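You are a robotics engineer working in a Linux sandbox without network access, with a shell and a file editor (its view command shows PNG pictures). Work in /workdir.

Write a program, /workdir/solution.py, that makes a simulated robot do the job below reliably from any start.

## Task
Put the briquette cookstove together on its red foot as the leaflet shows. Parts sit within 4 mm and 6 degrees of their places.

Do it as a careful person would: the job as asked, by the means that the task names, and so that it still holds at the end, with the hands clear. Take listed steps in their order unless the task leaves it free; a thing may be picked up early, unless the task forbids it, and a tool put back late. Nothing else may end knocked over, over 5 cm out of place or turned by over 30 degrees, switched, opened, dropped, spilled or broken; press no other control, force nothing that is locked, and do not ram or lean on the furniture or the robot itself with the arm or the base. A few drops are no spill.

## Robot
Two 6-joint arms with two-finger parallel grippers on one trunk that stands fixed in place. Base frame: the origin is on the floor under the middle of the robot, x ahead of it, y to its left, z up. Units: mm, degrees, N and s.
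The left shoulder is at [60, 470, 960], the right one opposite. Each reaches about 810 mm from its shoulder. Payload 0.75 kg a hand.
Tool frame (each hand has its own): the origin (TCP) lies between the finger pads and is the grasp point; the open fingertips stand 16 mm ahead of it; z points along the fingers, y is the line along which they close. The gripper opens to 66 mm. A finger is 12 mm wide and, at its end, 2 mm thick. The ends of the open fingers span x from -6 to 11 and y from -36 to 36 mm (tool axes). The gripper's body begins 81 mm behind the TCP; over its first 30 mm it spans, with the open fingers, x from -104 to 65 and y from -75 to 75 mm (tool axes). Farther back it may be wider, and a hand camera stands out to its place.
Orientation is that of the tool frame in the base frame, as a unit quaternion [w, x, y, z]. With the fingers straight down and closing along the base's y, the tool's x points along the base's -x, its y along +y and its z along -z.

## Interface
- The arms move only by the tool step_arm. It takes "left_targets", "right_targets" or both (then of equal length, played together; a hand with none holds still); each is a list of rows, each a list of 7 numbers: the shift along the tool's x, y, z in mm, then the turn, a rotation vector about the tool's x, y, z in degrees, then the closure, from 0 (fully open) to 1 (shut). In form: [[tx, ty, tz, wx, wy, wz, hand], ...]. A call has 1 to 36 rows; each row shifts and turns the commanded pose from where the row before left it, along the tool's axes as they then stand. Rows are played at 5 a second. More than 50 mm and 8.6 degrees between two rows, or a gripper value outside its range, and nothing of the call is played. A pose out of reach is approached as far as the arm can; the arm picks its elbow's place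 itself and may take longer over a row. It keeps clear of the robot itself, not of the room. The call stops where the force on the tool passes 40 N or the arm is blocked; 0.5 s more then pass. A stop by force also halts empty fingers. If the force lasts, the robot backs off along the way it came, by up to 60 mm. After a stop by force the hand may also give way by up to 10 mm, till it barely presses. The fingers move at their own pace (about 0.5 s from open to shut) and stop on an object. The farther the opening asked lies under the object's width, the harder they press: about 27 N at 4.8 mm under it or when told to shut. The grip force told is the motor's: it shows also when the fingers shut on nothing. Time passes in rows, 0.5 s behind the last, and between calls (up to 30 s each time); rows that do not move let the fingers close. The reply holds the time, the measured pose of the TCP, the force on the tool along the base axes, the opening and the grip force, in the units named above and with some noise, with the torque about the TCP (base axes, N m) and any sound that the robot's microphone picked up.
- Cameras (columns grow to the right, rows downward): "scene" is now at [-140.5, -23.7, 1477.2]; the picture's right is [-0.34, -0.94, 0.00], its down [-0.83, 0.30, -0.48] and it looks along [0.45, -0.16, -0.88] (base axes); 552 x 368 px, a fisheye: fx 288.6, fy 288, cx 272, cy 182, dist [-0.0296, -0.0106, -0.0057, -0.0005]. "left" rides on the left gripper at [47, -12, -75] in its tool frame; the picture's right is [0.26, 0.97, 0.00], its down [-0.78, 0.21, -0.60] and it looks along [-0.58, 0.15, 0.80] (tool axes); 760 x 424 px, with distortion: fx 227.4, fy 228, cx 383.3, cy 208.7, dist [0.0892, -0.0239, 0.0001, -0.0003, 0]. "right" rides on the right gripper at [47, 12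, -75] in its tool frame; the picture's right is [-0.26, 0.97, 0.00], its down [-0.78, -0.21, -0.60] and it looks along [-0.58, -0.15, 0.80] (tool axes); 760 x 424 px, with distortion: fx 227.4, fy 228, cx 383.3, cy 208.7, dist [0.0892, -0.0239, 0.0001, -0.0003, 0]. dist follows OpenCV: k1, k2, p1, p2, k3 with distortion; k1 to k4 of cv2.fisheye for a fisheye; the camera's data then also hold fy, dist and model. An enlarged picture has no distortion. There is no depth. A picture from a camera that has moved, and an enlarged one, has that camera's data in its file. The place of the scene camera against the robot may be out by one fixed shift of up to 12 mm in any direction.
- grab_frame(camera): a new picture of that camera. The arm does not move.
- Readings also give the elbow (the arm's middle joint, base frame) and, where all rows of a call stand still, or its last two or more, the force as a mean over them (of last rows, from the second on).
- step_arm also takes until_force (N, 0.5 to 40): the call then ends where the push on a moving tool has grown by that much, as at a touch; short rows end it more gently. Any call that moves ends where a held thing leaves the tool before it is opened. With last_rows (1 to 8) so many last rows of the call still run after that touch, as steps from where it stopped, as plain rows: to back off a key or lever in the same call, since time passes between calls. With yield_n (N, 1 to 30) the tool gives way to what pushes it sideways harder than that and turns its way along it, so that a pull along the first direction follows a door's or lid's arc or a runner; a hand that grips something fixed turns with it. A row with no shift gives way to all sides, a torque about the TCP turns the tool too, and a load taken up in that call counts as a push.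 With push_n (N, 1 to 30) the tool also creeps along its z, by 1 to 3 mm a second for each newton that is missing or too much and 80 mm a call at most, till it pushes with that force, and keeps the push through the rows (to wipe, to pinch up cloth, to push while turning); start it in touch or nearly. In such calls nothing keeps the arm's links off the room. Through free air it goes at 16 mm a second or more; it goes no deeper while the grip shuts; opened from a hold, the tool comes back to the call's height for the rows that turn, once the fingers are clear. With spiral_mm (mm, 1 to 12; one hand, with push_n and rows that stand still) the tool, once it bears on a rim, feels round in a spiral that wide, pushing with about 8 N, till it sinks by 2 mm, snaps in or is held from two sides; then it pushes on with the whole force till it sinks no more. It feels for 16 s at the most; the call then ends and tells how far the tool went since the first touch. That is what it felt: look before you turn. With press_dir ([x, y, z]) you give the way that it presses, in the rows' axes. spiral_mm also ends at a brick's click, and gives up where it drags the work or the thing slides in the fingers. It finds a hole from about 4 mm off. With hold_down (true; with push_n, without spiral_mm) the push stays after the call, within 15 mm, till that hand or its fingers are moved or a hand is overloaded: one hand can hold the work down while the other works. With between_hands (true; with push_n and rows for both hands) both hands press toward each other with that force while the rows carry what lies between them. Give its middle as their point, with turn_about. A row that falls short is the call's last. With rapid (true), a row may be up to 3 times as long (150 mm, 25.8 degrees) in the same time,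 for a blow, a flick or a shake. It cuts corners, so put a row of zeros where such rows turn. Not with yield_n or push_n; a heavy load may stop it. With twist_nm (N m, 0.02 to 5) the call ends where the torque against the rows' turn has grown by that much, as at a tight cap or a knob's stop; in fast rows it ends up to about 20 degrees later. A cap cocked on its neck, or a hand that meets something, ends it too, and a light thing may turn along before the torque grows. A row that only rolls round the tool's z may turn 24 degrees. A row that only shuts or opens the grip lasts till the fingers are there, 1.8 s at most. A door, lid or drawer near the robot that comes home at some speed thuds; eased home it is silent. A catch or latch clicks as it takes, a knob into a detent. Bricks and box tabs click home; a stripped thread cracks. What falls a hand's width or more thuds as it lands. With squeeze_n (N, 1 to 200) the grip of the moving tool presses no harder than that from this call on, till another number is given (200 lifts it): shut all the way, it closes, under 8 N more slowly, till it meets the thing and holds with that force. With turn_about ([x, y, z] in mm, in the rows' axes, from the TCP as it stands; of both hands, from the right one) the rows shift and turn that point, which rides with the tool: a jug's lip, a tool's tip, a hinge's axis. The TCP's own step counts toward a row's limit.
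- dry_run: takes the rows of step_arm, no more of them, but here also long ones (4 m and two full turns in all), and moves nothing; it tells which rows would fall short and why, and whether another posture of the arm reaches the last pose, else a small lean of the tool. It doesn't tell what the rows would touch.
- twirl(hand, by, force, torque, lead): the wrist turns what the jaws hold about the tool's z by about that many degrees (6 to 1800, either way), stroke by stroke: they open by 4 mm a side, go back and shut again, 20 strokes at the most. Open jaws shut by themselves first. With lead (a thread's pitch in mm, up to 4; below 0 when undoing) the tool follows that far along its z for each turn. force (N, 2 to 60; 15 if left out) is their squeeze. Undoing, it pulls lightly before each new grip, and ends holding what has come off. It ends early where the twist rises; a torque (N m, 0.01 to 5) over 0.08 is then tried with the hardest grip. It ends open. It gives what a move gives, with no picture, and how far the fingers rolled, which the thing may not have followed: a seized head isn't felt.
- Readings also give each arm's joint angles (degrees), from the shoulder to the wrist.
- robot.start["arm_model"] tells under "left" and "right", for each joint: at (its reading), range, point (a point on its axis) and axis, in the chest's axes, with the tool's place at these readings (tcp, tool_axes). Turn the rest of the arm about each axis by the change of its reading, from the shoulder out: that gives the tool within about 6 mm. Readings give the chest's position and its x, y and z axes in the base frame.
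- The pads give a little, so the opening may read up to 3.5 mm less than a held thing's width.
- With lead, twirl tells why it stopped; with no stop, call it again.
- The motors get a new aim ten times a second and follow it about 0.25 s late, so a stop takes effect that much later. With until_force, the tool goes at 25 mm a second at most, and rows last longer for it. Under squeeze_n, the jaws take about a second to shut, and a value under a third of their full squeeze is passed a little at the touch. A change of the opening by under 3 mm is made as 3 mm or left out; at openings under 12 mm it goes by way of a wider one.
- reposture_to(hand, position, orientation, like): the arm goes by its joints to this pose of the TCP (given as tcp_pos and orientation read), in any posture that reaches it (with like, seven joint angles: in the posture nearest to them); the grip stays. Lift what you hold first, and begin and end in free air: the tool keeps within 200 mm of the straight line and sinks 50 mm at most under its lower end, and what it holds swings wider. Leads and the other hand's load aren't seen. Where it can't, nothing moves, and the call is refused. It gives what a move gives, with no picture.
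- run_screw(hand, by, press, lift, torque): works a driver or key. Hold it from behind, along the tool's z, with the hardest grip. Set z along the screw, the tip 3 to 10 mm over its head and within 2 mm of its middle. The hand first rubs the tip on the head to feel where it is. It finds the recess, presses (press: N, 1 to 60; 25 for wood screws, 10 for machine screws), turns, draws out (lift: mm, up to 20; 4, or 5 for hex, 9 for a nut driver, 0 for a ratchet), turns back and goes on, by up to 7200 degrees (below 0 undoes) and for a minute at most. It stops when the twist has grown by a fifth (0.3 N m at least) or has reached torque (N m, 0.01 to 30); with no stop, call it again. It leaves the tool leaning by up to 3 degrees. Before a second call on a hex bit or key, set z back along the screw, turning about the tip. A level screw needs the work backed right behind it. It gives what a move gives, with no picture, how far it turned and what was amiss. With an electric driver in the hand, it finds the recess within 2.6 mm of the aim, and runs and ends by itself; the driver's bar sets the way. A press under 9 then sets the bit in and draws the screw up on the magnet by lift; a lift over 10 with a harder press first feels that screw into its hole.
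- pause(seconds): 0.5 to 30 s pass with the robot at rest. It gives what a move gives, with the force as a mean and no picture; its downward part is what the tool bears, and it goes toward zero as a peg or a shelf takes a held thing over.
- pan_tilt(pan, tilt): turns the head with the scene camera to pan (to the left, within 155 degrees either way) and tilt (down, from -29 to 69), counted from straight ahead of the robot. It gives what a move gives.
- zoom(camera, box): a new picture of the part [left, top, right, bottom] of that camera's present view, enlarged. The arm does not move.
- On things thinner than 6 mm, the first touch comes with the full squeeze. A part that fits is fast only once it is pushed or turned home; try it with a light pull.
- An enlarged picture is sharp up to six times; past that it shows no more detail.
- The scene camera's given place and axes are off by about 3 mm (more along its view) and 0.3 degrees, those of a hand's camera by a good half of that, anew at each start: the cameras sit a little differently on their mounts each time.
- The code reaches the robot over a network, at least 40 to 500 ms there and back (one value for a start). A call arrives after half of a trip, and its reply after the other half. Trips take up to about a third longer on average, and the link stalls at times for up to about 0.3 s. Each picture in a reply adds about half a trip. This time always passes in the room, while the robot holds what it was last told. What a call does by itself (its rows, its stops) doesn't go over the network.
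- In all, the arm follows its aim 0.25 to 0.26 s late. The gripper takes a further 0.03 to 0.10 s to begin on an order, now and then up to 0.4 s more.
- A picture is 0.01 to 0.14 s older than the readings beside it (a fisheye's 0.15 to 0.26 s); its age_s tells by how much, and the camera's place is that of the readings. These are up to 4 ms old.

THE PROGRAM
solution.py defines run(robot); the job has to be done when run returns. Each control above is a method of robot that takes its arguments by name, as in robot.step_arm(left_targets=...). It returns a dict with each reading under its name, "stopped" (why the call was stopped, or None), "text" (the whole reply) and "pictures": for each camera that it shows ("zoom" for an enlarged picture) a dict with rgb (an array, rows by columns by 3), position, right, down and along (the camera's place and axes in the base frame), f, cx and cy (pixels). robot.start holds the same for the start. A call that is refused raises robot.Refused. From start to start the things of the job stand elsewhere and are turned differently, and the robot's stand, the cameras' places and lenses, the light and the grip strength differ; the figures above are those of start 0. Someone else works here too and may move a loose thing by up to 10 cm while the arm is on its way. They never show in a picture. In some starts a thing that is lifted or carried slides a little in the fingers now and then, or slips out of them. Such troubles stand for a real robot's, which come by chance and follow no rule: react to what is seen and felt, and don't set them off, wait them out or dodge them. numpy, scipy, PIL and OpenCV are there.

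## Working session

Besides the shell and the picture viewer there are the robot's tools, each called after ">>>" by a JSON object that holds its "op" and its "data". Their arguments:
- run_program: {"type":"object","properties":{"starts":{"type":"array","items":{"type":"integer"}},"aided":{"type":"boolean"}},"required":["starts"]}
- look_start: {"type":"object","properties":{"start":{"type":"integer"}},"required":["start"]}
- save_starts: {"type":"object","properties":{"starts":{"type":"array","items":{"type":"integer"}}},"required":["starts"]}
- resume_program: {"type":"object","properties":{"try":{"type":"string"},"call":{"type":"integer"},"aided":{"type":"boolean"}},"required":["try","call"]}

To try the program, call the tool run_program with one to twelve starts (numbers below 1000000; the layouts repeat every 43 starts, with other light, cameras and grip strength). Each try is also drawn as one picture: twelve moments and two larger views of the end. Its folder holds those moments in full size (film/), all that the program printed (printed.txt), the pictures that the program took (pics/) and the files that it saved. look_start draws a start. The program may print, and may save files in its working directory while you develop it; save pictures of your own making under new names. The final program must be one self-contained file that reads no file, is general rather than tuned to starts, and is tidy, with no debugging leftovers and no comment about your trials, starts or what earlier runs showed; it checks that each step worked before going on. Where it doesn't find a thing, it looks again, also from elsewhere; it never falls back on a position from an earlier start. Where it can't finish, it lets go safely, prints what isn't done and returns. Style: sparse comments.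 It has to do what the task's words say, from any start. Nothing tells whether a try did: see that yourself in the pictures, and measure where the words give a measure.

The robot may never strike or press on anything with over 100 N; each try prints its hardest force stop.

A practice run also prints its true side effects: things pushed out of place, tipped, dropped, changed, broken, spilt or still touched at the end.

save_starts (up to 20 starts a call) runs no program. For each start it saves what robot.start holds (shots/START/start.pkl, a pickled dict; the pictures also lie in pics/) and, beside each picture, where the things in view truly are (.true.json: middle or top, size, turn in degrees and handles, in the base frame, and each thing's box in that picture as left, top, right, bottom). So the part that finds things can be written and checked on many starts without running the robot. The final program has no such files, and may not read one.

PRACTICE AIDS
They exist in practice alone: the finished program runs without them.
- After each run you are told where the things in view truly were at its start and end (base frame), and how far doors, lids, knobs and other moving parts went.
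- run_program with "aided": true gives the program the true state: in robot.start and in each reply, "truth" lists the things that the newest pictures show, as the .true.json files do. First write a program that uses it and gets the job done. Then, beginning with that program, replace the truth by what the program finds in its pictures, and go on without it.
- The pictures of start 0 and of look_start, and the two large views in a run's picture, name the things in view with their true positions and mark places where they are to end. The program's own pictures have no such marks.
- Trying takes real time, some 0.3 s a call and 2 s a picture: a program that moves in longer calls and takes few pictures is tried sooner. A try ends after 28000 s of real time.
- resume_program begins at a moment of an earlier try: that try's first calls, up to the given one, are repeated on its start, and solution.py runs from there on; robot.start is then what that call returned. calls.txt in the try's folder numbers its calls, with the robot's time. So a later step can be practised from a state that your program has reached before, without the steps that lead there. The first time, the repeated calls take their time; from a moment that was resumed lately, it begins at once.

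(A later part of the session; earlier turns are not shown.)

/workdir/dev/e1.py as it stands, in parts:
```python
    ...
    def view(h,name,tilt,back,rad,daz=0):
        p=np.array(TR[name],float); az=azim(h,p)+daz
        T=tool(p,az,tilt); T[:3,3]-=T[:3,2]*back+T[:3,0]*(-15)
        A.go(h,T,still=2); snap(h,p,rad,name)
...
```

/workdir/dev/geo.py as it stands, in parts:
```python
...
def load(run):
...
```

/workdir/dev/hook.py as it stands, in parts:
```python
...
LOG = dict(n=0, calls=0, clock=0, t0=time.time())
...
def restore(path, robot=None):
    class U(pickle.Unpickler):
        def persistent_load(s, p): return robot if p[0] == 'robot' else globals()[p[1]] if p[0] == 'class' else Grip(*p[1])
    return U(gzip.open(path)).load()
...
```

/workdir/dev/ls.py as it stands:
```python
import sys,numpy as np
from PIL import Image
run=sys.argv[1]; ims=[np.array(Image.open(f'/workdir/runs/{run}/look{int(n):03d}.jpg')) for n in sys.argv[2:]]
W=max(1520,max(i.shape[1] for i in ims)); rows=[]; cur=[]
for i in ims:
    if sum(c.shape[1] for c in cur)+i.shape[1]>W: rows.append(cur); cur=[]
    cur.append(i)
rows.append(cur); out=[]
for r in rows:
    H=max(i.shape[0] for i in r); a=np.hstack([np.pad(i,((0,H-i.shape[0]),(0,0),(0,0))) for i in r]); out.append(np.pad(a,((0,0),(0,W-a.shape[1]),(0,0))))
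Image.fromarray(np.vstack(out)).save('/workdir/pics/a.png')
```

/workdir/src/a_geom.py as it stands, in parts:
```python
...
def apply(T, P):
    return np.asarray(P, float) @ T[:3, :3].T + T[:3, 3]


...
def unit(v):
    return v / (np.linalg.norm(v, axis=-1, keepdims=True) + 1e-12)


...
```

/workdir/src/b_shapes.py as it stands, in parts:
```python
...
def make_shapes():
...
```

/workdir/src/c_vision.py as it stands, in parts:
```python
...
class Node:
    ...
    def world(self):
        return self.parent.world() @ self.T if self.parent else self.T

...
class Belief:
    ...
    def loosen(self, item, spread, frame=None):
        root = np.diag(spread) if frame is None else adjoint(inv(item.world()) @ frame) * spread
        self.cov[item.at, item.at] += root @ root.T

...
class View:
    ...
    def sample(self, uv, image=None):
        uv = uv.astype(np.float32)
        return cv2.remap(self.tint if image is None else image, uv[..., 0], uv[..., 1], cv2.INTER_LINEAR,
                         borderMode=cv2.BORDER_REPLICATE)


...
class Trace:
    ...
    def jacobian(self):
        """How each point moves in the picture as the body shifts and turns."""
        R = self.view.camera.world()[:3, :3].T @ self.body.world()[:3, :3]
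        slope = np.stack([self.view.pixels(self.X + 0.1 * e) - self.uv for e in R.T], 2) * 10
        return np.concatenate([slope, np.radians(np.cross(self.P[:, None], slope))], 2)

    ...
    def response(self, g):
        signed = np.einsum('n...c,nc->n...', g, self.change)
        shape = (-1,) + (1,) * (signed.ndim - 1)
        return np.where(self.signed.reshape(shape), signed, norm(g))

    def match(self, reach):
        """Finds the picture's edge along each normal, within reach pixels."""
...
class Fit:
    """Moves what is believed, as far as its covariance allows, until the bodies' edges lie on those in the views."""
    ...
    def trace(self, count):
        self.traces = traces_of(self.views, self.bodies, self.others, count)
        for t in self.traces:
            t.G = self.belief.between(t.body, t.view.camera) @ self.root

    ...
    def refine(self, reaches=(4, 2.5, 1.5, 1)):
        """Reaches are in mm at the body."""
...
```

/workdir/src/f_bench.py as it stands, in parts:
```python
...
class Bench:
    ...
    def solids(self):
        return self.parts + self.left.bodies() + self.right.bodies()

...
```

```bash
cd /workdir && python dev/ls.py 016_start9 31 32; sed -n '/plan .* cup/,/TROUBLE/p' runs/016_start6/log.txt | cut -c1-200 | tail -5;  sed -n '1,14p' runs/016_start6/log.txt | cut -c1-200
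```

```text
126  167 held [-0.5 -0.2 -0.3 -0.3  0.8  0. ] 56.4
130  179    look027 cup+foot [1.9, 35.2] |r 0.99/255 d0.4,1.1|l 0.86/87 d20.3,2.8|r 1.00/107 d0.7,0.2|l 0.64/255 d22.3,3.1 all 0.86
130  179    look028 cup+foot [12.0, 40.3] |r 0.72/213 d4.2,22.9|l 0.52/54 d19.0,21.5|r 1.00/106 d1.1,0.3|l 0.63/255 d22.2,3.1 all 0.75
130  179 align [ 1.8  2.9 34.7]
130  179 TROUBLE a place is out of the right arm's reach
 21   12 TROUBLE the foot is not to be found
 27   12 site [419. -20.] from [ 515.5 -122.8] edge 264.0
 27   12 plan right cup 0.0 width 58 low 7 tilt 0.0
 29   36    look001 cup [28.8] |r 0.49/246 d15.1,2.9 all 0.69
 29   36    look002 cup [29.5] |r 0.63/250 d16.0,2.9 all 0.77
 32   40    look003 cup [2.1] |r 0.97/301 d2.8,0.2 all 0.97
 35   45 at grip [1.2 0.3 0.3]
 38   49    look004 cup [6.1] |r 0.95/259 d2.5,0.9 all 0.95
 38   49 held [ 0.4 -0.7  0.3  0.8  0.1 -0.3] 56.8
 40   57    look005 cup [2.3] |r 0.95/255 d0.3,0.5 all 0.86
 46   63    down [ 0.3 -0.4  9.4] [ 1.1 -0.3  2.9]
 47   64    down [-1.9 -0.4  5.2] [-5.8 -3.1  2.7]
 48   66    down [1.  1.2 1.6] [-3.8 -1.4  2. ]
 49   67    down [ 0.6  0.3 -1.5] [-1.9 -0.7  4.6]
```

View /workdir/pics/a.png

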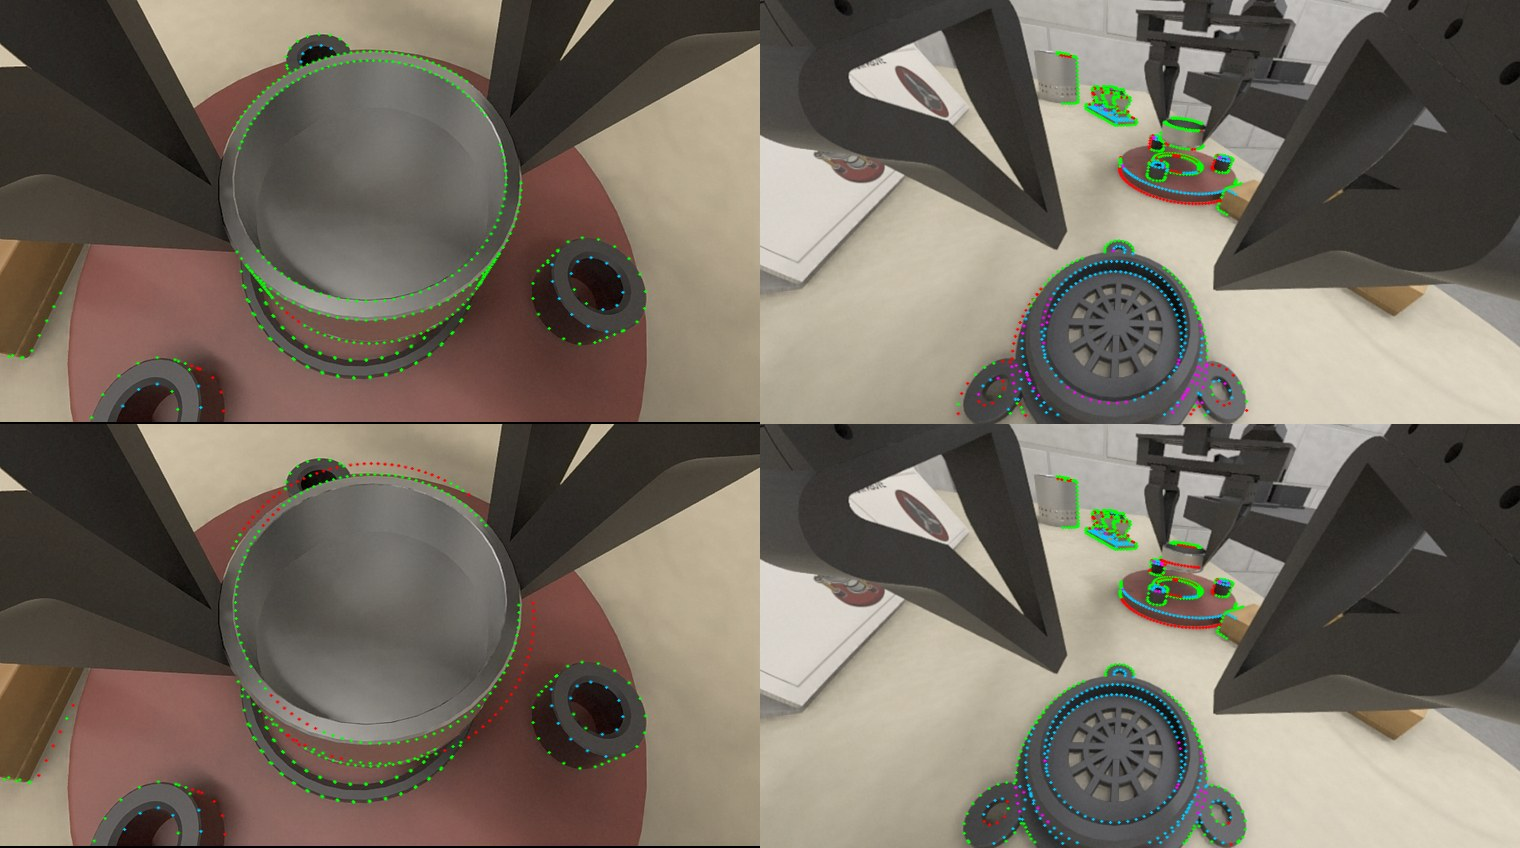

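```bash
cd /workdir && grep -h "cup+foot" runs/016_start{0,5,11,14,15,16}/log.txt | cut -c1-170 | head -30; n=$(grep "cup+foot" runs/016_start15/log.txt | sed -n 2p | grep -o "look[0-9]*" | tr -d 'look'); m=$(grep "pillar+foot" runs/016_start15/log.txt | sed -n 2p | grep -o "look[0-9]*" | tr -d 'look'); python dev/ls.py 016_start15 $((10#$n)) $((10#$m))
```

```text
136  185    look028 cup+foot [1.9, 6.1] |r 0.99/251 d0.2,0.4|l 0.97/229 d3.3,0.8|r 1.00/101 d1.2,0.5|l 0.97/185 d3.4,0.7 all 0.95
142  191    look029 cup+foot [1.8, 2.6] |r 0.99/251 d0.3,0.2|l 0.94/235 d0.4,0.3|r 1.00/88 d0.4,0.1|l 0.97/130 d0.1,0.1 all 0.96
146  195    look030 cup+foot [1.8, 2.2] |r 0.99/251 d0.3,0.1|l 0.98/233 d0.3,0.2|r 1.00/78 d0.2,0.1|l 0.94/121 d0.0,0.1 all 0.98
151  200    look031 cup+foot [4.9, 5.1] |r 1.00/203 d0.2,0.4|l 0.99/173 d0.3,0.3|r 0.92/77 d0.4,0.2|l 0.98/119 d0.2,0.0 all 0.97
176  230    look043 cup+foot [1.8, 5.6] |l 0.92/247 d0.2,0.4|r 0.96/211 d3.7,0.7|l 0.99/119 d2.2,1.0|r 0.97/169 d2.9,0.4 all 0.96
181  235    look044 cup+foot [1.8, 2.6] |l 0.95/247 d0.1,0.4|r 0.89/207 d0.5,0.3|l 1.00/82 d0.4,0.2|r 0.97/126 d0.2,0.0 all 0.94
186  240    look045 cup+foot [1.8, 2.4] |l 0.94/248 d0.1,0.1|r 0.95/208 d0.1,0.1|l 0.97/78 d0.1,0.1|r 0.92/116 d0.1,0.0 all 0.95
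190  243    look046 cup+foot [5.0, 5.1] |l 0.95/220 d0.3,0.3|r 0.94/152 d0.2,0.4|l 0.95/75 d0.3,0.2|r 0.90/112 d0.2,0.1 all 0.94
 73  102    look011 cup+foot [1.8, 37.3] |r 0.97/253 d0.2,0.8|l 0.97/71 d21.6,5.4|r 1.00/99 d1.6,0.1|l 0.68/219 d19.9,4.9 all 0.91
 78  107    look012 cup+foot [1.8, 2.5] |r 0.97/253 d0.1,0.1|l 0.95/210 d1.0,0.2|r 1.00/84 d0.2,0.1|l 0.79/146 d1.0,0.2 all 0.94
 81  109    look013 cup+foot [1.8, 2.2] |r 0.98/253 d0.1,0.1|l 0.99/206 d0.3,0.1|r 0.99/82 d0.3,0.0|l 0.79/145 d0.1,0.0 all 0.95
 85  112    look014 cup+foot [4.9, 5.1] |r 0.97/227 d0.6,0.6|l 0.98/144 d0.6,0.6|r 0.99/87 d0.2,0.1|l 0.85/143 d0.3,0.1 all 0.95
 88  103    look019 cup+foot [1.9, 9.6] |l 0.93/260 d0.1,0.7|r 0.98/219 d4.9,3.4|l 0.89/116 d4.0,3.4|r 0.89/185 d5.2,0.6 all 0.90
 96  109    look020 cup+foot [1.8, 2.6] |l 0.95/259 d0.1,0.1|r 0.91/237 d0.6,0.2|l 0.99/80 d0.6,0.2|r 0.88/132 d0.2,0.0 all 0.93
100  112    look021 cup+foot [1.8, 2.3] |l 0.95/260 d0.2,0.0|r 0.92/239 d0.3,0.2|l 0.97/75 d0.2,0.2|r 0.92/104 d0.1,0.0 all 0.94
110  122    look022 cup+foot [4.9, 5.2] |l 0.95/260 d0.1,0.1|r 0.95/177 d0.1,0.3|l 0.96/73 d0.3,0.3|r 0.90/105 d0.3,0.2 all 0.95
 95  116    look021 cup+foot [1.9, 32.1] |l 1.00/257 d0.4,0.4|r 0.72/60 d40.5,7.1|l 0.95/131 d1.2,0.3|r 0.81/140 d40.0,7.3 all 0.91
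 99  121    look022 cup+foot [1.8, 2.5] |l 1.00/257 d0.3,0.4|r 0.92/157 d0.5,0.5|l 0.93/140 d0.2,0.1|r 0.97/119 d0.1,0.1 all 0.96
103  124    look023 cup+foot [1.8, 2.3] |l 1.00/257 d0.1,0.1|r 0.96/159 d0.2,0.1|l 0.93/137 d0.2,0.1|r 0.92/110 d0.2,0.1 all 0.96
111  133    look024 cup+foot [4.9, 5.1] |l 1.00/257 d0.1,0.2|r 0.95/121 d0.5,0.2|l 0.91/136 d0.3,0.1|r 0.94/102 d0.2,0.1 all 0.96
 91  107    look022 cup+foot [1.9, 33.6] |l 0.94/257 d0.4,1.0|r 0.65/72 d22.2,7.3|l 0.96/142 d1.4,0.3|r 0.80/218 d18.7,7.3 all 0.87
 97  112    look023 cup+foot [1.8, 2.6] |l 0.96/257 d0.4,0.2|r 0.88/197 d1.1,0.4|l 0.97/146 d0.2,0.1|r 0.95/151 d0.8,0.2 all 0.94
101  114    look024 cup+foot [1.8, 2.2] |l 0.95/257 d0.1,0.1|r 0.92/194 d0.2,0.1|l 0.95/128 d0.2,0.1|r 0.97/150 d0.1,0.1 all 0.95
105  117    look025 cup+foot [5.0, 5.1] |l 0.95/207 d0.2,0.2|r 0.97/142 d0.5,0.3|l 0.91/120 d0.3,0.0|r 0.94/139 d0.4,0.0 all 0.94
```

```bash
cd /workdir && python dev/ls.py 016_start11 13 && python - <<'EOF'
from PIL import Image
im=Image.open('/workdir/pics/a.png').crop((760,0,1520,424)).resize((1520,848),Image.LANCZOS); im.save('/workdir/pics/a.png')
EOF
```

```text
(no output)
```

View /workdir/pics/a.png

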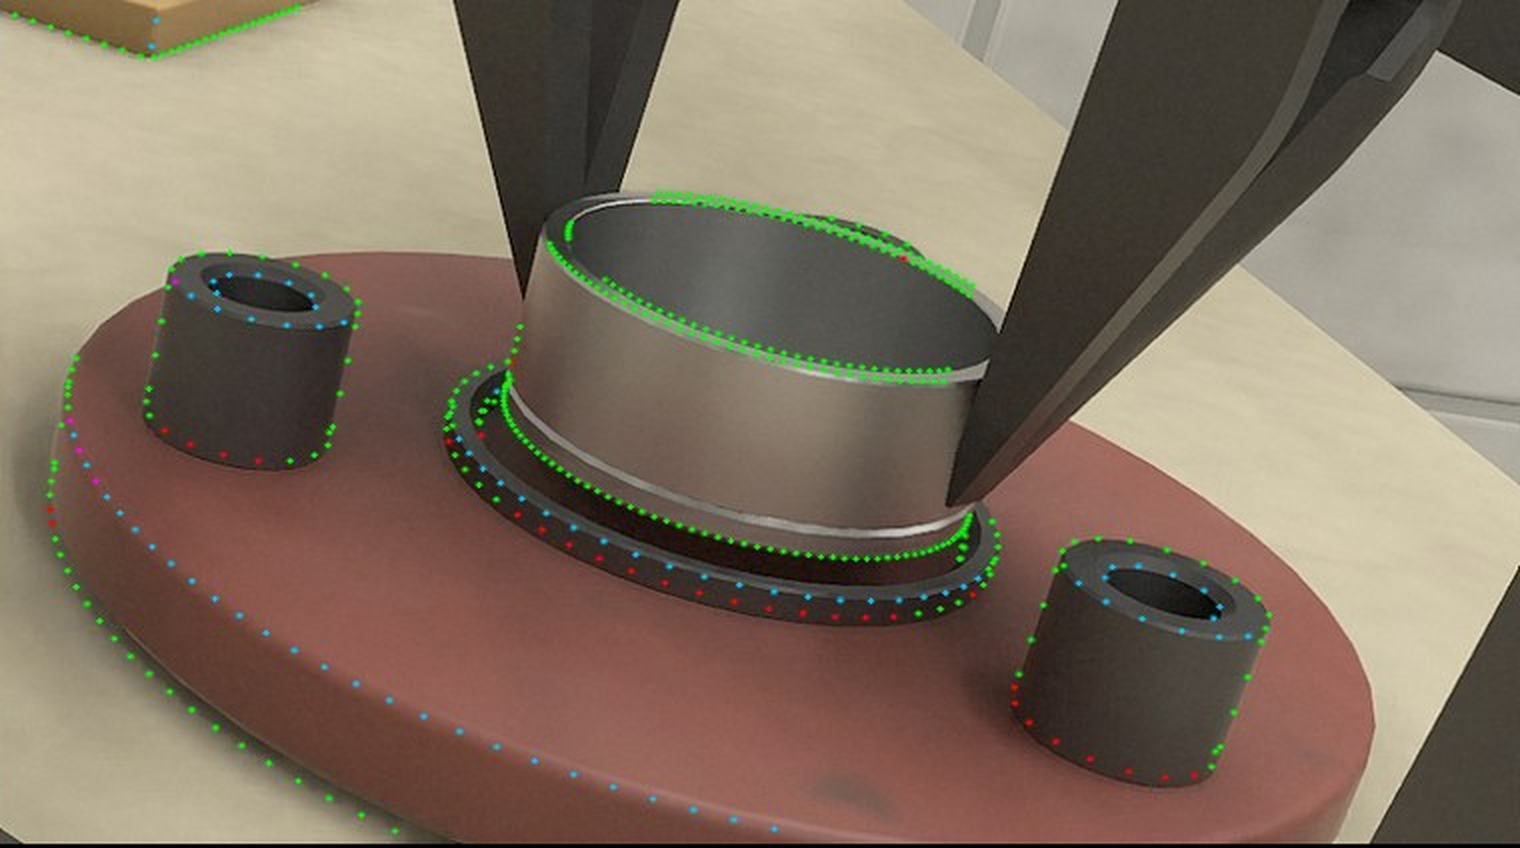

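```bash
cd /workdir && cat > dev/load.py <<'EOF'
import os, glob, sys
os.makedirs('/tmp/w', exist_ok=True); os.chdir('/tmp/w')
__name__ = '<run_path>'
for f in sorted(glob.glob('/workdir/src/[a-y]_*.py')) + ['/workdir/dev/hook.py']:
    exec(compile(open(f).read(), f, 'exec'))
def fresh(path):
    """A snapshot, with the present shapes."""
    s = restore(path); job = s['job']; LOG['job'] = job
    for n in job.belief.items:
        if isinstance(n, Node) and n.name in SHAPES and n.shape: n.shape = SHAPES[n.name]
    job.shapes = SHAPES
    return s
SHAPES = make_shapes()
def sheet(ims, path='/workdir/pics/a.png', W=1520):
    rows, cur = [], []
    for i in ims:
        if cur and sum(c.shape[1] for c in cur) + i.shape[1] > W: rows.append(cur); cur = []
        cur.append(i)
    rows.append(cur); out = []
    for r in rows:
        H = max(i.shape[0] for i in r); a = np.hstack([np.pad(i, ((0, H - i.shape[0]), (0, 0), (0, 0))) for i in r]); out.append(np.pad(a, ((0, 0), (0, max(W - a.shape[1], 0)), (0, 0))))
    Image.fromarray(np.vstack(out)).save(path)
EOF
cat > dev/edges.py <<'EOF'
exec(open('/workdir/dev/load.py').read())
from collections import defaultdict
data = defaultdict(list)
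for path in sorted(glob.glob('/workdir/runs/016_*/snap*released.pkl'))[::int(sys.argv[1])]:
    s = fresh(path); job, views = s['job'], s['views']
    for a in job.arms: job.belief.loosen(a.hand, (1, 1, 1, .3, .3, .3))
    fit = Fit(job.belief, views, job.parts, job.solids()).refine((1.5, 1))
    for t in fit.traces:
        if t.scale < 1.5 or t.view.camera is job.scene: continue
        t.match(2.2 * t.scale); rings = t.body.shape.rings
        J = np.einsum('nik,ni->nk', t.jacobian(), t.n)[:, :3]
        for i in range(len(t.P)):
            if t.edge[i] < len(rings) and t.strength[i] > .3:
                x, y, r, z = rings[t.edge[i]]
                rad = unit(np.r_[t.P[i, :2] - (x, y), 0])
                data[t.body.name, round(r, 1), round(z, 1)].append((J[i] @ rad / t.scale, J[i, 2] / t.scale, t.offset[i] / t.scale, t.outline[i]))
for k in sorted(data):
    d = np.array(data[k], float); A, b = d[:, :2], d[:, 2]; x = np.zeros(2)
    for g in (2, 1, .7, .5, .5, .5):
        w = 1 / (1 + ((b - A @ x) / g) ** 2) ** 2
        x = np.linalg.solve(A.T @ (A * w[:, None]) + np.eye(2), A.T @ (w * b))
    print(k, len(d), 'outl %.2f' % d[:, 3].mean(), 'dr %.2f dz %.2f' % tuple(x), 'in %.2f -> %.2f' % ((abs(b) < .6).mean(), (abs(b - A @ x) < .6).mean()))
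EOF
ls runs/016_*/snap*released.pkl | wc -l; time python dev/edges.py 1
```

```text
130
('block', 7, 26) 495 outl 0.07 dr -0.39 dz -0.04 in 0.98 -> 0.99
('cup', 26.2, 22) 5880 outl 1.00 dr -0.20 dz 0.07 in 0.90 -> 0.91
('cup', 29, 0) 312 outl 1.00 dr -0.01 dz 2.22 in 0.60 -> 0.91
('cup', 29, 22) 6567 outl 1.00 dr 0.14 dz -0.15 in 0.89 -> 0.90
('foot', 6.1, 31.3) 801 outl 0.58 dr -0.11 dz 0.04 in 0.88 -> 0.91
('foot', 11, 15.3) 1093 outl 1.00 dr -0.14 dz -0.55 in 0.81 -> 0.90
('foot', 11, 32) 2044 outl 0.56 dr -0.02 dz -0.02 in 0.94 -> 0.94
('foot', 30.3, 15.3) 300 outl 1.00 dr -0.03 dz 0.76 in 0.82 -> 0.84
('foot', 30.3, 16.7) 681 outl 0.98 dr -0.06 dz 0.16 in 0.70 -> 0.72
('foot', 34.1, 15.3) 1271 outl 1.00 dr -0.23 dz -0.64 in 0.74 -> 0.83
('foot', 34.1, 17.4) 1723 outl 0.65 dr -0.00 dz 0.33 in 0.98 -> 0.98
('foot', 80, 0) 922 outl 1.00 dr -0.21 dz 0.26 in 0.70 -> 0.81
('foot', 80, 13.3) 1982 outl 0.60 dr 0.03 dz -0.07 in 0.89 -> 0.90
('grate', 4.7, 4.6) 847 outl 0.52 dr -0.27 dz 0.17 in 0.76 -> 0.85
('grate', 11.4, 0) 875 outl 0.92 dr 0.02 dz 0.12 in 0.92 -> 0.93
('grate', 11.4, 4.6) 1778 outl 0.48 dr 0.09 dz -0.20 in 0.82 -> 0.83
('grate', 38.1, 5) 769 outl 0.00 dr -0.14 dz -0.05 in 0.91 -> 0.92
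('grate', 38.1, 15.4) 1331 outl 0.05 dr -0.26 dz 0.33 in 0.88 -> 0.90
('grate', 46.4, 5) 1386 outl 0.00 dr -0.15 dz -0.11 in 0.88 -> 0.89
('grate', 46.4, 15.7) 1885 outl 0.23 dr -0.04 dz 0.07 in 0.90 -> 0.90
('grate', 52, 0) 1673 outl 0.95 dr -0.03 dz 0.04 in 0.96 -> 0.96
('grate', 52, 5) 2665 outl 0.47 dr 0.07 dz -0.73 in 0.63 -> 0.73
('jacket', 47, 100) 827 outl 1.00 dr -0.17 dz -0.07 in 0.82 -> 0.85
('jacket', 50, 0) 749 outl 1.00 dr 0.02 dz -0.02 in 0.91 -> 0.91
('jacket', 50, 100) 873 outl 1.00 dr -0.02 dz 0.24 in 0.74 -> 0.75
('liner', 29, 72) 1940 outl 0.13 dr -0.06 dz 0.12 in 0.82 -> 0.83
('liner', 37, 0) 462 outl 1.00 dr -0.27 dz -0.11 in 0.98 -> 0.97
('liner', 37, 72) 1950 outl 0.69 dr 0.09 dz -0.14 in 0.80 -> 0.80
('pillar', 2.5, 64) 1482 outl 0.54 dr 0.04 dz -0.04 in 0.71 -> 0.71
('pillar', 5.8, 50.7) 1461 outl 0.56 dr 0.19 dz 0.11 in 0.74 -> 0.78
('ring', 18, 31) 4907 outl 0.01 dr -0.18 dz 0.17 in 0.98 -> 0.98
('ring', 22, 13.1) 2693 outl 0.00 dr -0.12 dz 0.16 in 0.94 -> 0.96
('ring', 22, 31) 5357 outl 0.35 dr 0.08 dz -0.08 in 0.88 -> 0.87
('ring', 56, 8.5) 4639 outl 1.00 dr -0.01 dz 0.03 in 0.99 -> 0.99
('ring', 56, 13.1) 7928 outl 0.52 dr 0.01 dz -0.28 in 0.93 -> 0.85
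real	0m29.741s
user	0m42.664s
sys	0m0.564s
```

```bash
cd /workdir && cat > dev/edge2.py <<'EOF'
exec(open('/workdir/dev/load.py').read())
from collections import defaultdict
data = defaultdict(list); S = np.arange(-3.5, 3.6, .5)
for path in sorted(glob.glob('/workdir/runs/016_*/snap*released.pkl')):
    s = fresh(path); job, views = s['job'], s['views']
    if 'grate' in [p.name for p in job.seated]: continue
    fit = Fit(job.belief, views, job.parts, job.solids()); fit.trace(260)
    for t in fit.traces:
        if t.scale < 1.5 or t.body.name != 'foot': continue
        rings = t.body.shape.rings; eye = t.view.camera.world()[:3, 3]
        uv = t.uv[:, None] + (S * t.scale)[:, None] * t.n[:, None]; d = t.n[:, None] * .3 * t.scale
        r = t.response(t.view.sample(uv + d) - t.view.sample(uv - d))
        J = np.einsum('nik,ni->nk', t.jacobian(), t.n)[:, 2]
        for i in range(len(t.P)):
            if t.edge[i] < len(rings) and t.outline[i]:
                ray = unit(eye - apply(t.body.world(), t.P[i])); el = np.degrees(np.arcsin(ray[2]))
                if abs(J[i]) / t.scale > .6 * np.cos(np.radians(el)): data[rings[t.edge[i]][2:], int(el // 15) * 15].append(r[i] if J[i] > 0 else r[i][::-1])
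np.set_printoptions(precision=2)
print(S)
for k in sorted(data):
    if len(data[k]) > 15: print(k, len(data[k]), np.mean(data[k], 0))
EOF
python dev/edge2.py
```

```text
[-3.5 -3.  -2.5 -2.  -1.5 -1.  -0.5  0.   0.5  1.   1.5  2.   2.5  3.   3.5]
((6.1, 31.3), 15) 85 [-0.03 -0.02  0.02  0.03  0.03  0.03  0.09  0.19  0.25  0.17  0.06  0.02  0.01 -0.01 -0.04]
((6.1, 31.3), 30) 54 [0.01 0.02 0.03 0.01 0.01 0.02 0.09 0.23 0.24 0.14 0.07 0.04 0.04 0.03 0.02]
((6.1, 31.3), 45) 23 [ 0.07  0.03  0.02 -0.    0.   -0.02 -0.02  0.3   0.15  0.06  0.04  0.02  0.02  0.02  0.02]
((6.1, 31.3), 60) 64 [ 0.    0.    0.   -0.   -0.07 -0.11  0.13  0.31  0.14  0.05  0.03  0.02  0.01  0.02  0.01]
((11, 15.3), 15) 264 [0.01 0.01 0.02 0.04 0.09 0.17 0.22 0.13 0.04 0.01 0.   0.   0.   0.   0.  ]
((11, 15.3), 30) 96 [0.01 0.01 0.02 0.03 0.06 0.14 0.21 0.16 0.06 0.01 0.   0.01 0.   0.   0.  ]
((11, 15.3), 45) 81 [-0.02 -0.02 -0.    0.01  0.02  0.07  0.16  0.19  0.05  0.01  0.    0.01  0.01  0.01  0.01]
((11, 15.3), 60) 97 [0.   0.01 0.01 0.02 0.02 0.05 0.13 0.19 0.07 0.01 0.01 0.01 0.01 0.   0.01]
((11, 15.3), 75) 48 [0.01 0.01 0.01 0.01 0.01 0.04 0.1  0.12 0.06 0.01 0.01 0.01 0.02 0.03 0.06]
((11, 32), 0) 23 [-0.12 -0.1   0.03  0.3   0.12  0.09  0.24  0.45  0.23  0.01 -0.   -0.   -0.   -0.   -0.  ]
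((11, 32), 15) 356 [ 0.01  0.05  0.08  0.07  0.05  0.07  0.16  0.39  0.19  0.02 -0.   -0.   -0.   -0.   -0.01]
((11, 32), 30) 70 [ 0.11  0.09  0.05  0.02  0.01  0.03  0.22  0.43  0.14  0.03  0.02  0.01 -0.   -0.01 -0.01]
((11, 32), 45) 42 [ 0.   -0.02 -0.03 -0.04 -0.03  0.01  0.22  0.44  0.18 -0.   -0.03 -0.01 -0.02 -0.02 -0.01]
((11, 32), 60) 57 [-0.05 -0.05 -0.05 -0.04 -0.02  0.02  0.21  0.37  0.19  0.03 -0.01 -0.01 -0.01 -0.   -0.  ]
((30.3, 15.3), 75) 17 [-0.01 -0.01  0.   -0.05 -0.13 -0.02  0.11  0.29  0.16  0.05  0.01  0.02  0.05  0.03 -0.01]
((30.3, 16.7), 45) 17 [ 0.23  0.14 -0.01 -0.   -0.04 -0.24 -0.32 -0.02  0.1   0.33  0.88  0.   -0.63 -0.13  0.02]
((30.3, 16.7), 60) 146 [ 0.03  0.02 -0.01 -0.04 -0.14 -0.19 -0.03  0.17  0.2   0.2   0.25 -0.01 -0.2  -0.08  0.01]
((30.3, 16.7), 75) 23 [-0.01 -0.   -0.01 -0.1  -0.11  0.03  0.23  0.25  0.09  0.02  0.02  0.05  0.04 -0.04 -0.01]
((34.1, 15.3), 15) 288 [0.   0.01 0.01 0.03 0.09 0.16 0.21 0.11 0.02 0.02 0.04 0.06 0.03 0.03 0.  ]
((34.1, 15.3), 30) 196 [ 0.    0.01  0.01  0.02  0.05  0.13  0.19  0.14  0.04  0.04  0.08  0.06  0.05  0.04 -0.  ]
((34.1, 15.3), 60) 148 [0.   0.01 0.01 0.02 0.03 0.06 0.1  0.14 0.2  0.15 0.06 0.02 0.01 0.02 0.05]
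((34.1, 15.3), 75) 40 [-0.01  0.03  0.04  0.01  0.01  0.03  0.07  0.21  0.25  0.1   0.01  0.    0.    0.02  0.04]
((34.1, 17.4), 15) 104 [-0.09 -0.08 -0.07 -0.04  0.    0.01  0.05  0.2   0.22  0.09  0.02  0.01  0.01  0.    0.  ]
((34.1, 17.4), 30) 26 [-0.06 -0.09 -0.12 -0.08 -0.03 -0.04  0.03  0.19  0.19  0.08  0.01  0.    0.01  0.01  0.01]
((34.1, 17.4), 60) 140 [ 0.01  0.01  0.02  0.03  0.06  0.1   0.17  0.22  0.11  0.03  0.01  0.01  0.03  0.03 -0.07]
((34.1, 17.4), 75) 42 [0.   0.04 0.02 0.01 0.01 0.03 0.17 0.3  0.14 0.02 0.01 0.01 0.01 0.03 0.08]
((80, 0), 15) 274 [0.02 0.02 0.03 0.03 0.04 0.06 0.09 0.16 0.19 0.14 0.11 0.08 0.13 0.09 0.03]
((80, 0), 30) 124 [0.02 0.02 0.02 0.03 0.04 0.06 0.09 0.16 0.21 0.15 0.11 0.04 0.08 0.14 0.05]
((80, 0), 75) 71 [ 0.01  0.01  0.01  0.01  0.02  0.02  0.04  0.18  0.3   0.15  0.14  0.16  0.04 -0.07 -0.09]
((80, 13.3), 60) 19 [-0.01 -0.01 -0.   -0.01 -0.01  0.02  0.21  0.42  0.22  0.06  0.02  0.02  0.01  0.01  0.01]
((80, 13.3), 75) 21 [-0.02 -0.02 -0.02 -0.02 -0.02 -0.01  0.19  0.39  0.23  0.06  0.02  0.02  0.02  0.01  0.01]
```

```bash
cd /workdir && cat >> dev/load.py <<'EOF'
import json
def pictures(run, upto, count):
    """The last pictures of a run, as the program got them."""
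    files = sorted(glob.glob('/workdir/runs/%s/pics/*.png' % run), key=lambda f: int(os.path.basename(f).split('_')[0]))
    files = [f for f in files if int(os.path.basename(f).split('_')[0]) <= upto][-count:]
    return [dict(json.load(open(f[:-3] + 'json')), rgb=np.array(Image.open(f).convert('RGB')), file=f) for f in files]
EOF
ls runs/016_start7/pics | sed -n 1,40p | tr '\n' ' '; cat runs/016_start7/pics/008_zoom.json; sed -n 60,68p runs/016_start7/calls.txt; ls runs/016_start7/pics | tail -3; tail -3 runs/016_start7/calls.txt; ls runs/016_start7/*trouble*
```

```text
000_left.json 000_left.png 000_right.json 000_right.png 000_scene.json 000_scene.png 007_scene.json 007_scene.png 008_scene.json 008_scene.png 009_zoom.json 009_zoom.png 010_zoom.json 010_zoom.png 011_zoom.json 011_zoom.png 012_zoom.json 012_zoom.png 013_zoom.json 013_zoom.png 014_zoom.json 014_zoom.png 015_zoom.json 015_zoom.png 017_zoom.json 017_zoom.png 018_zoom.json 018_zoom.png 019_zoom.json 019_zoom.png 020_zoom.json 020_zoom.png 021_zoom.json 021_zoom.png 022_zoom.json 022_zoom.png 024_zoom.json 024_zoom.png 027_right.json 027_right.png 60 78.2 s step_arm
61 80.3 s step_arm
62 80.5 s zoom
63 80.8 s zoom
64 81.8 s zoom
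65 82.1 s zoom
66 82.4 s zoom
67 87.9 s step_arm
68 93.0 s step_arm
997_zoom.png
999_zoom.json
999_zoom.png
1022 1367.6 s zoom
1023 1373.7 s step_arm
1024 1379.2 s step_arm
runs/016_start7/snap0066_trouble.pkl
runs/016_start7/snap0205_trouble.pkl
runs/016_start7/snap0301_trouble.pkl
runs/016_start7/snap0355_trouble.pkl
runs/016_start7/snap0411_trouble.pkl
runs/016_start7/snap0515_trouble.pkl
runs/016_start7/snap0530_trouble.pkl
runs/016_start7/snap0659_trouble.pkl
runs/016_start7/snap0746_trouble.pkl
runs/016_start7/snap0822_trouble.pkl
runs/016_start7/snap0913_trouble.pkl
runs/016_start7/snap0966_trouble.pklcat: runs/016_start7/pics/008_zoom.json: No such file or directory
```

```bash
cd /workdir && sed -n '/plan .* ring/,$p' runs/016_start7/log.txt | cut -c1-175 | grep -v "look.* rest \[" | awk 'NR<=75'
```

```text
420  534 plan right ring 0.18 width 44 low 18 tilt 9.0
422  540    look074 ring [6.0] |r 0.88/115 d1.4,0.2 all 0.88
425  543    look075 ring [1.4] |r 0.88/105 d0.2,0.1 all 0.88
429  548 at grip [-0.2  0.4 -1.1]
432  552    look076 ring [7.5] |r 1.00/90 d0.7,0.3 all 1.00
432  552 held [ 0.7  0.2 -1.5  0.  -0.1  0.3] 43.6
437  569    look077 ring+jacket [1.4, 4.0] |r 0.96/91 d0.1,0.1|l 0.95/134 d2.1,0.4|r 0.67/21 d1.3,0.2|l 0.91/184 d1.4,0.3 all 0.92
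437  569 align [ 7.6 -0.4 37.9]
442  574    look078 ring+jacket [1.3, 2.1] |r 0.90/90 d0.0,0.0|l 0.90/135 d0.8,0.2|r 0.00/0 d1.1,0.2|l 0.87/137 d0.1,0.3 all 0.90
442  574 align [ 2.1  1.1 19.6]
447  578    look079 ring+jacket [1.3, 1.9] |r 0.88/90 d0.1,0.0|l 0.84/134 d0.2,0.1|r 0.00/0 d0.3,0.1|l 0.82/109 d0.2,0.1 all 0.86
447  578 align [ 1.7  0.2 10.4]
449  582    down [-0.1  0.5  7.3] [2.  1.5 1.7]
450  583    down [-0.4  0.   3.6] [1.3 2.3 2.1]
451  584    down [ 0.  -0.1  1.4] [0.6 0.6 1.7]
452  585    down [-0.3  0.6 -0.1] [1.  1.9 5. ]
454  585    look080 ring+jacket [6.6, 6.8] |r 0.87/90 d0.1,0.1|l 0.99/124 d0.3,0.1|r 0.00/0 d0.7,0.1|l 1.00/28 d0.9,0.1 all 0.95
454  585 align [ 1.1  0.6 -0.1]
459  591    look081 ring [8.0, 7.8] |r 0.90/109 d0.3,0.6|l 1.00/155 d0.4,0.6 all 0.96
459  591    look082 ring [8.0, 7.8] |r 0.90/109 d1.2,0.2|l 1.00/155 d1.2,0.1 all 0.96
459  591    look083 ring [8.0, 7.8] |r 0.90/109 d0.5,0.2|l 1.00/155 d0.3,0.1 all 0.96
459  591 released ring [ 0.3  0.6 -0.1 -0.6  0.1  0.1] 0.96
462  591 plan right rest 2.69 width 6 low 24 tilt 18.0
470  609 at grip [0.1 0.4 1.7]
473  613 held [-0.3  0.1  1.3  0.   0.2 -0.1] 5.0
478  630    look087 rest+ring [2.0, 3.8] |r 0.92/76 d0.4,0.2|l 1.00/137 d2.8,0.4|r 1.00/50 d2.3,0.3|l 1.00/85 d2.8,0.3 all 0.98
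478  630 align [ 2.5  0.2 29.3]
482  634    look088 rest+ring [1.3, 1.7] |r 0.96/77 d0.1,0.1|l 0.97/137 d0.1,0.1|r 1.00/50 d0.0,0.1|l 1.00/77 d0.1,0.1 all 0.98
482  634 align [ 0.4  0.1 23.4]
487  638    look089 rest+ring [1.2, 1.7] |r 0.94/77 d0.1,0.2|l 0.93/137 d0.1,0.2|r 1.00/50 d0.1,0.1|l 1.00/76 d0.1,0.0 all 0.96
487  638 align [ 0.3 -0.  15.6]
488  640    down [-0.1 -0.3 12. ] [ 0.  -0.7  3.2]
489  641    down [-0.   0.2  9.4] [1.  1.9 4.1]
490  642    down [-0.3 -0.4  3. ] [2.4 3.9 4. ]
491  644    down [-0.4  0.   0.7] [2.9 3.9 3.4]
493  644    look090 rest+ring [5.1, 5.3] |r 1.00/37 d0.9,1.4|l 0.89/90 d1.6,1.3|r 1.00/47 d0.3,0.1|l 0.99/71 d0.7,0.0 all 0.96
493  644 align [0.2 1.  0.3]
498  649 released rest [ 0.1  0.1  0.   0.3 -0.1 -0.1] 0.95
501  649 plan right rest 1.89 width 42 low 28 tilt 9.0
509  666 at grip [0.3 0.4 0.2]
515  670 TROUBLE the holder has been moved
527  701    look096 rest+ring [1.6, 3.5] |r 0.99/122 d0.8,0.3|l 0.92/96 d1.9,0.6|r 0.80/40 d1.0,0.1|l 1.00/132 d2.0,0.4 all 0.89
530  701 TROUBLE the holder has been moved
544  736    look097 rest+ring [1.2, 3.2] |r 0.98/122 d0.2,0.1|l 0.90/96 d1.8,0.4|r 0.88/40 d1.2,0.2|l 1.00/131 d1.0,0.2 all 0.97
544  736 align [-2.   4.2 29.1]
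548  740    look098 rest+ring [1.1, 1.5] |r 0.96/122 d0.4,0.3|l 0.95/95 d0.3,0.2|r 0.74/42 d0.2,0.1|l 1.00/132 d0.1,0.0 all 0.96
548  740 align [ 1.2  0.8 25.1]
552  743    look099 rest+ring [1.1, 1.5] |r 0.97/122 d0.1,0.2|l 0.98/93 d0.3,0.3|r 0.82/44 d0.3,0.1|l 1.00/127 d0.1,0.0 all 0.97
552  743 align [ 0.8  0.  15.9]
553  745    down [-0.8  0.3 12.9] [ 8.1 16.7  3.3]
554  746    down [-1.1  1.  11.1] [ 4.9 11.6  4.9]
555  747    down [-0.9 -0.2  5.2] [2.2 4.8 3.9]
556  749    down [-0.7  0.   4.7] [0.1 2.  3.4]
557  750    down [-0.2  0.1  2.2] [0.5 3.8 5. ]
558  751    down [ 0.   0.2 -0.2] [-4.8 -4.9  5.3]
560  751    look100 rest+ring [5.2, 5.4] |r 0.92/77 d0.2,0.4|l 0.93/42 d0.5,0.4|r 0.83/48 d0.4,0.4|l 1.00/111 d0.8,0.4 all 0.97
560  751 align [ 0.4  0.3 -0. ]
565  756 released rest [ 0.1 -0.  -0.1 -0.1  0.   0.5] 0.97
568  756 plan right rest 0.46 width 6 low 24 tilt 0.0
577  774 at grip [-1.3 -0.  -0.8]
580  778 held [-0.5  0.3 -1.6 -0.2  0.3  0.7] 5.0
585  792    look106 rest+ring [2.1, 3.6] |r 0.91/68 d0.1,0.7|l 0.93/111 d1.3,0.7|r 1.00/91 d1.0,0.1|l 0.99/80 d1.2,0.2 all 0.97
585  792 align [ 7.2 -1.4 32.2]
589  795    look107 rest+ring [1.2, 1.6] |r 1.00/68 d0.1,0.2|l 0.96/111 d0.3,0.2|r 0.98/91 d0.3,0.0|l 0.99/84 d0.1,0.0 all 0.98
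589  795 align [ 2.5  1.5 25.4]
593  798    look108 rest+ring [1.1, 1.5] |r 1.00/68 d0.2,0.2|l 0.98/112 d0.4,0.2|r 1.00/77 d0.2,0.0|l 1.00/51 d0.1,0.0 all 0.99
593  798 align [ 1.4  1.4 17.3]
595  802    down [-0.1 -0.2 16.8] [7.5 9.1 2.1]
596  803    down [ 0.8 -0.6 13.3] [ 8.9 13.3  4.5]
597  804    down [-0.   0.4 12. ] [ 8.4 12.2  6. ]
598  805    down [-0.3  0.3 11.2] [ -8.8 -10.8   3.9]
599  806    down [ 0.2  0.8 11.1] [ 4.2  5.5 20.6]
600  807    down [ 0.   0.8 11. ] [ 1.7  2.3 20.1]
601  808    down [-0.   0.6 10.8] [ 2.8  5.2 22.6]
602  810    down [-0.   0.5 10.7] [ 2.6  5.9 23.8]
```

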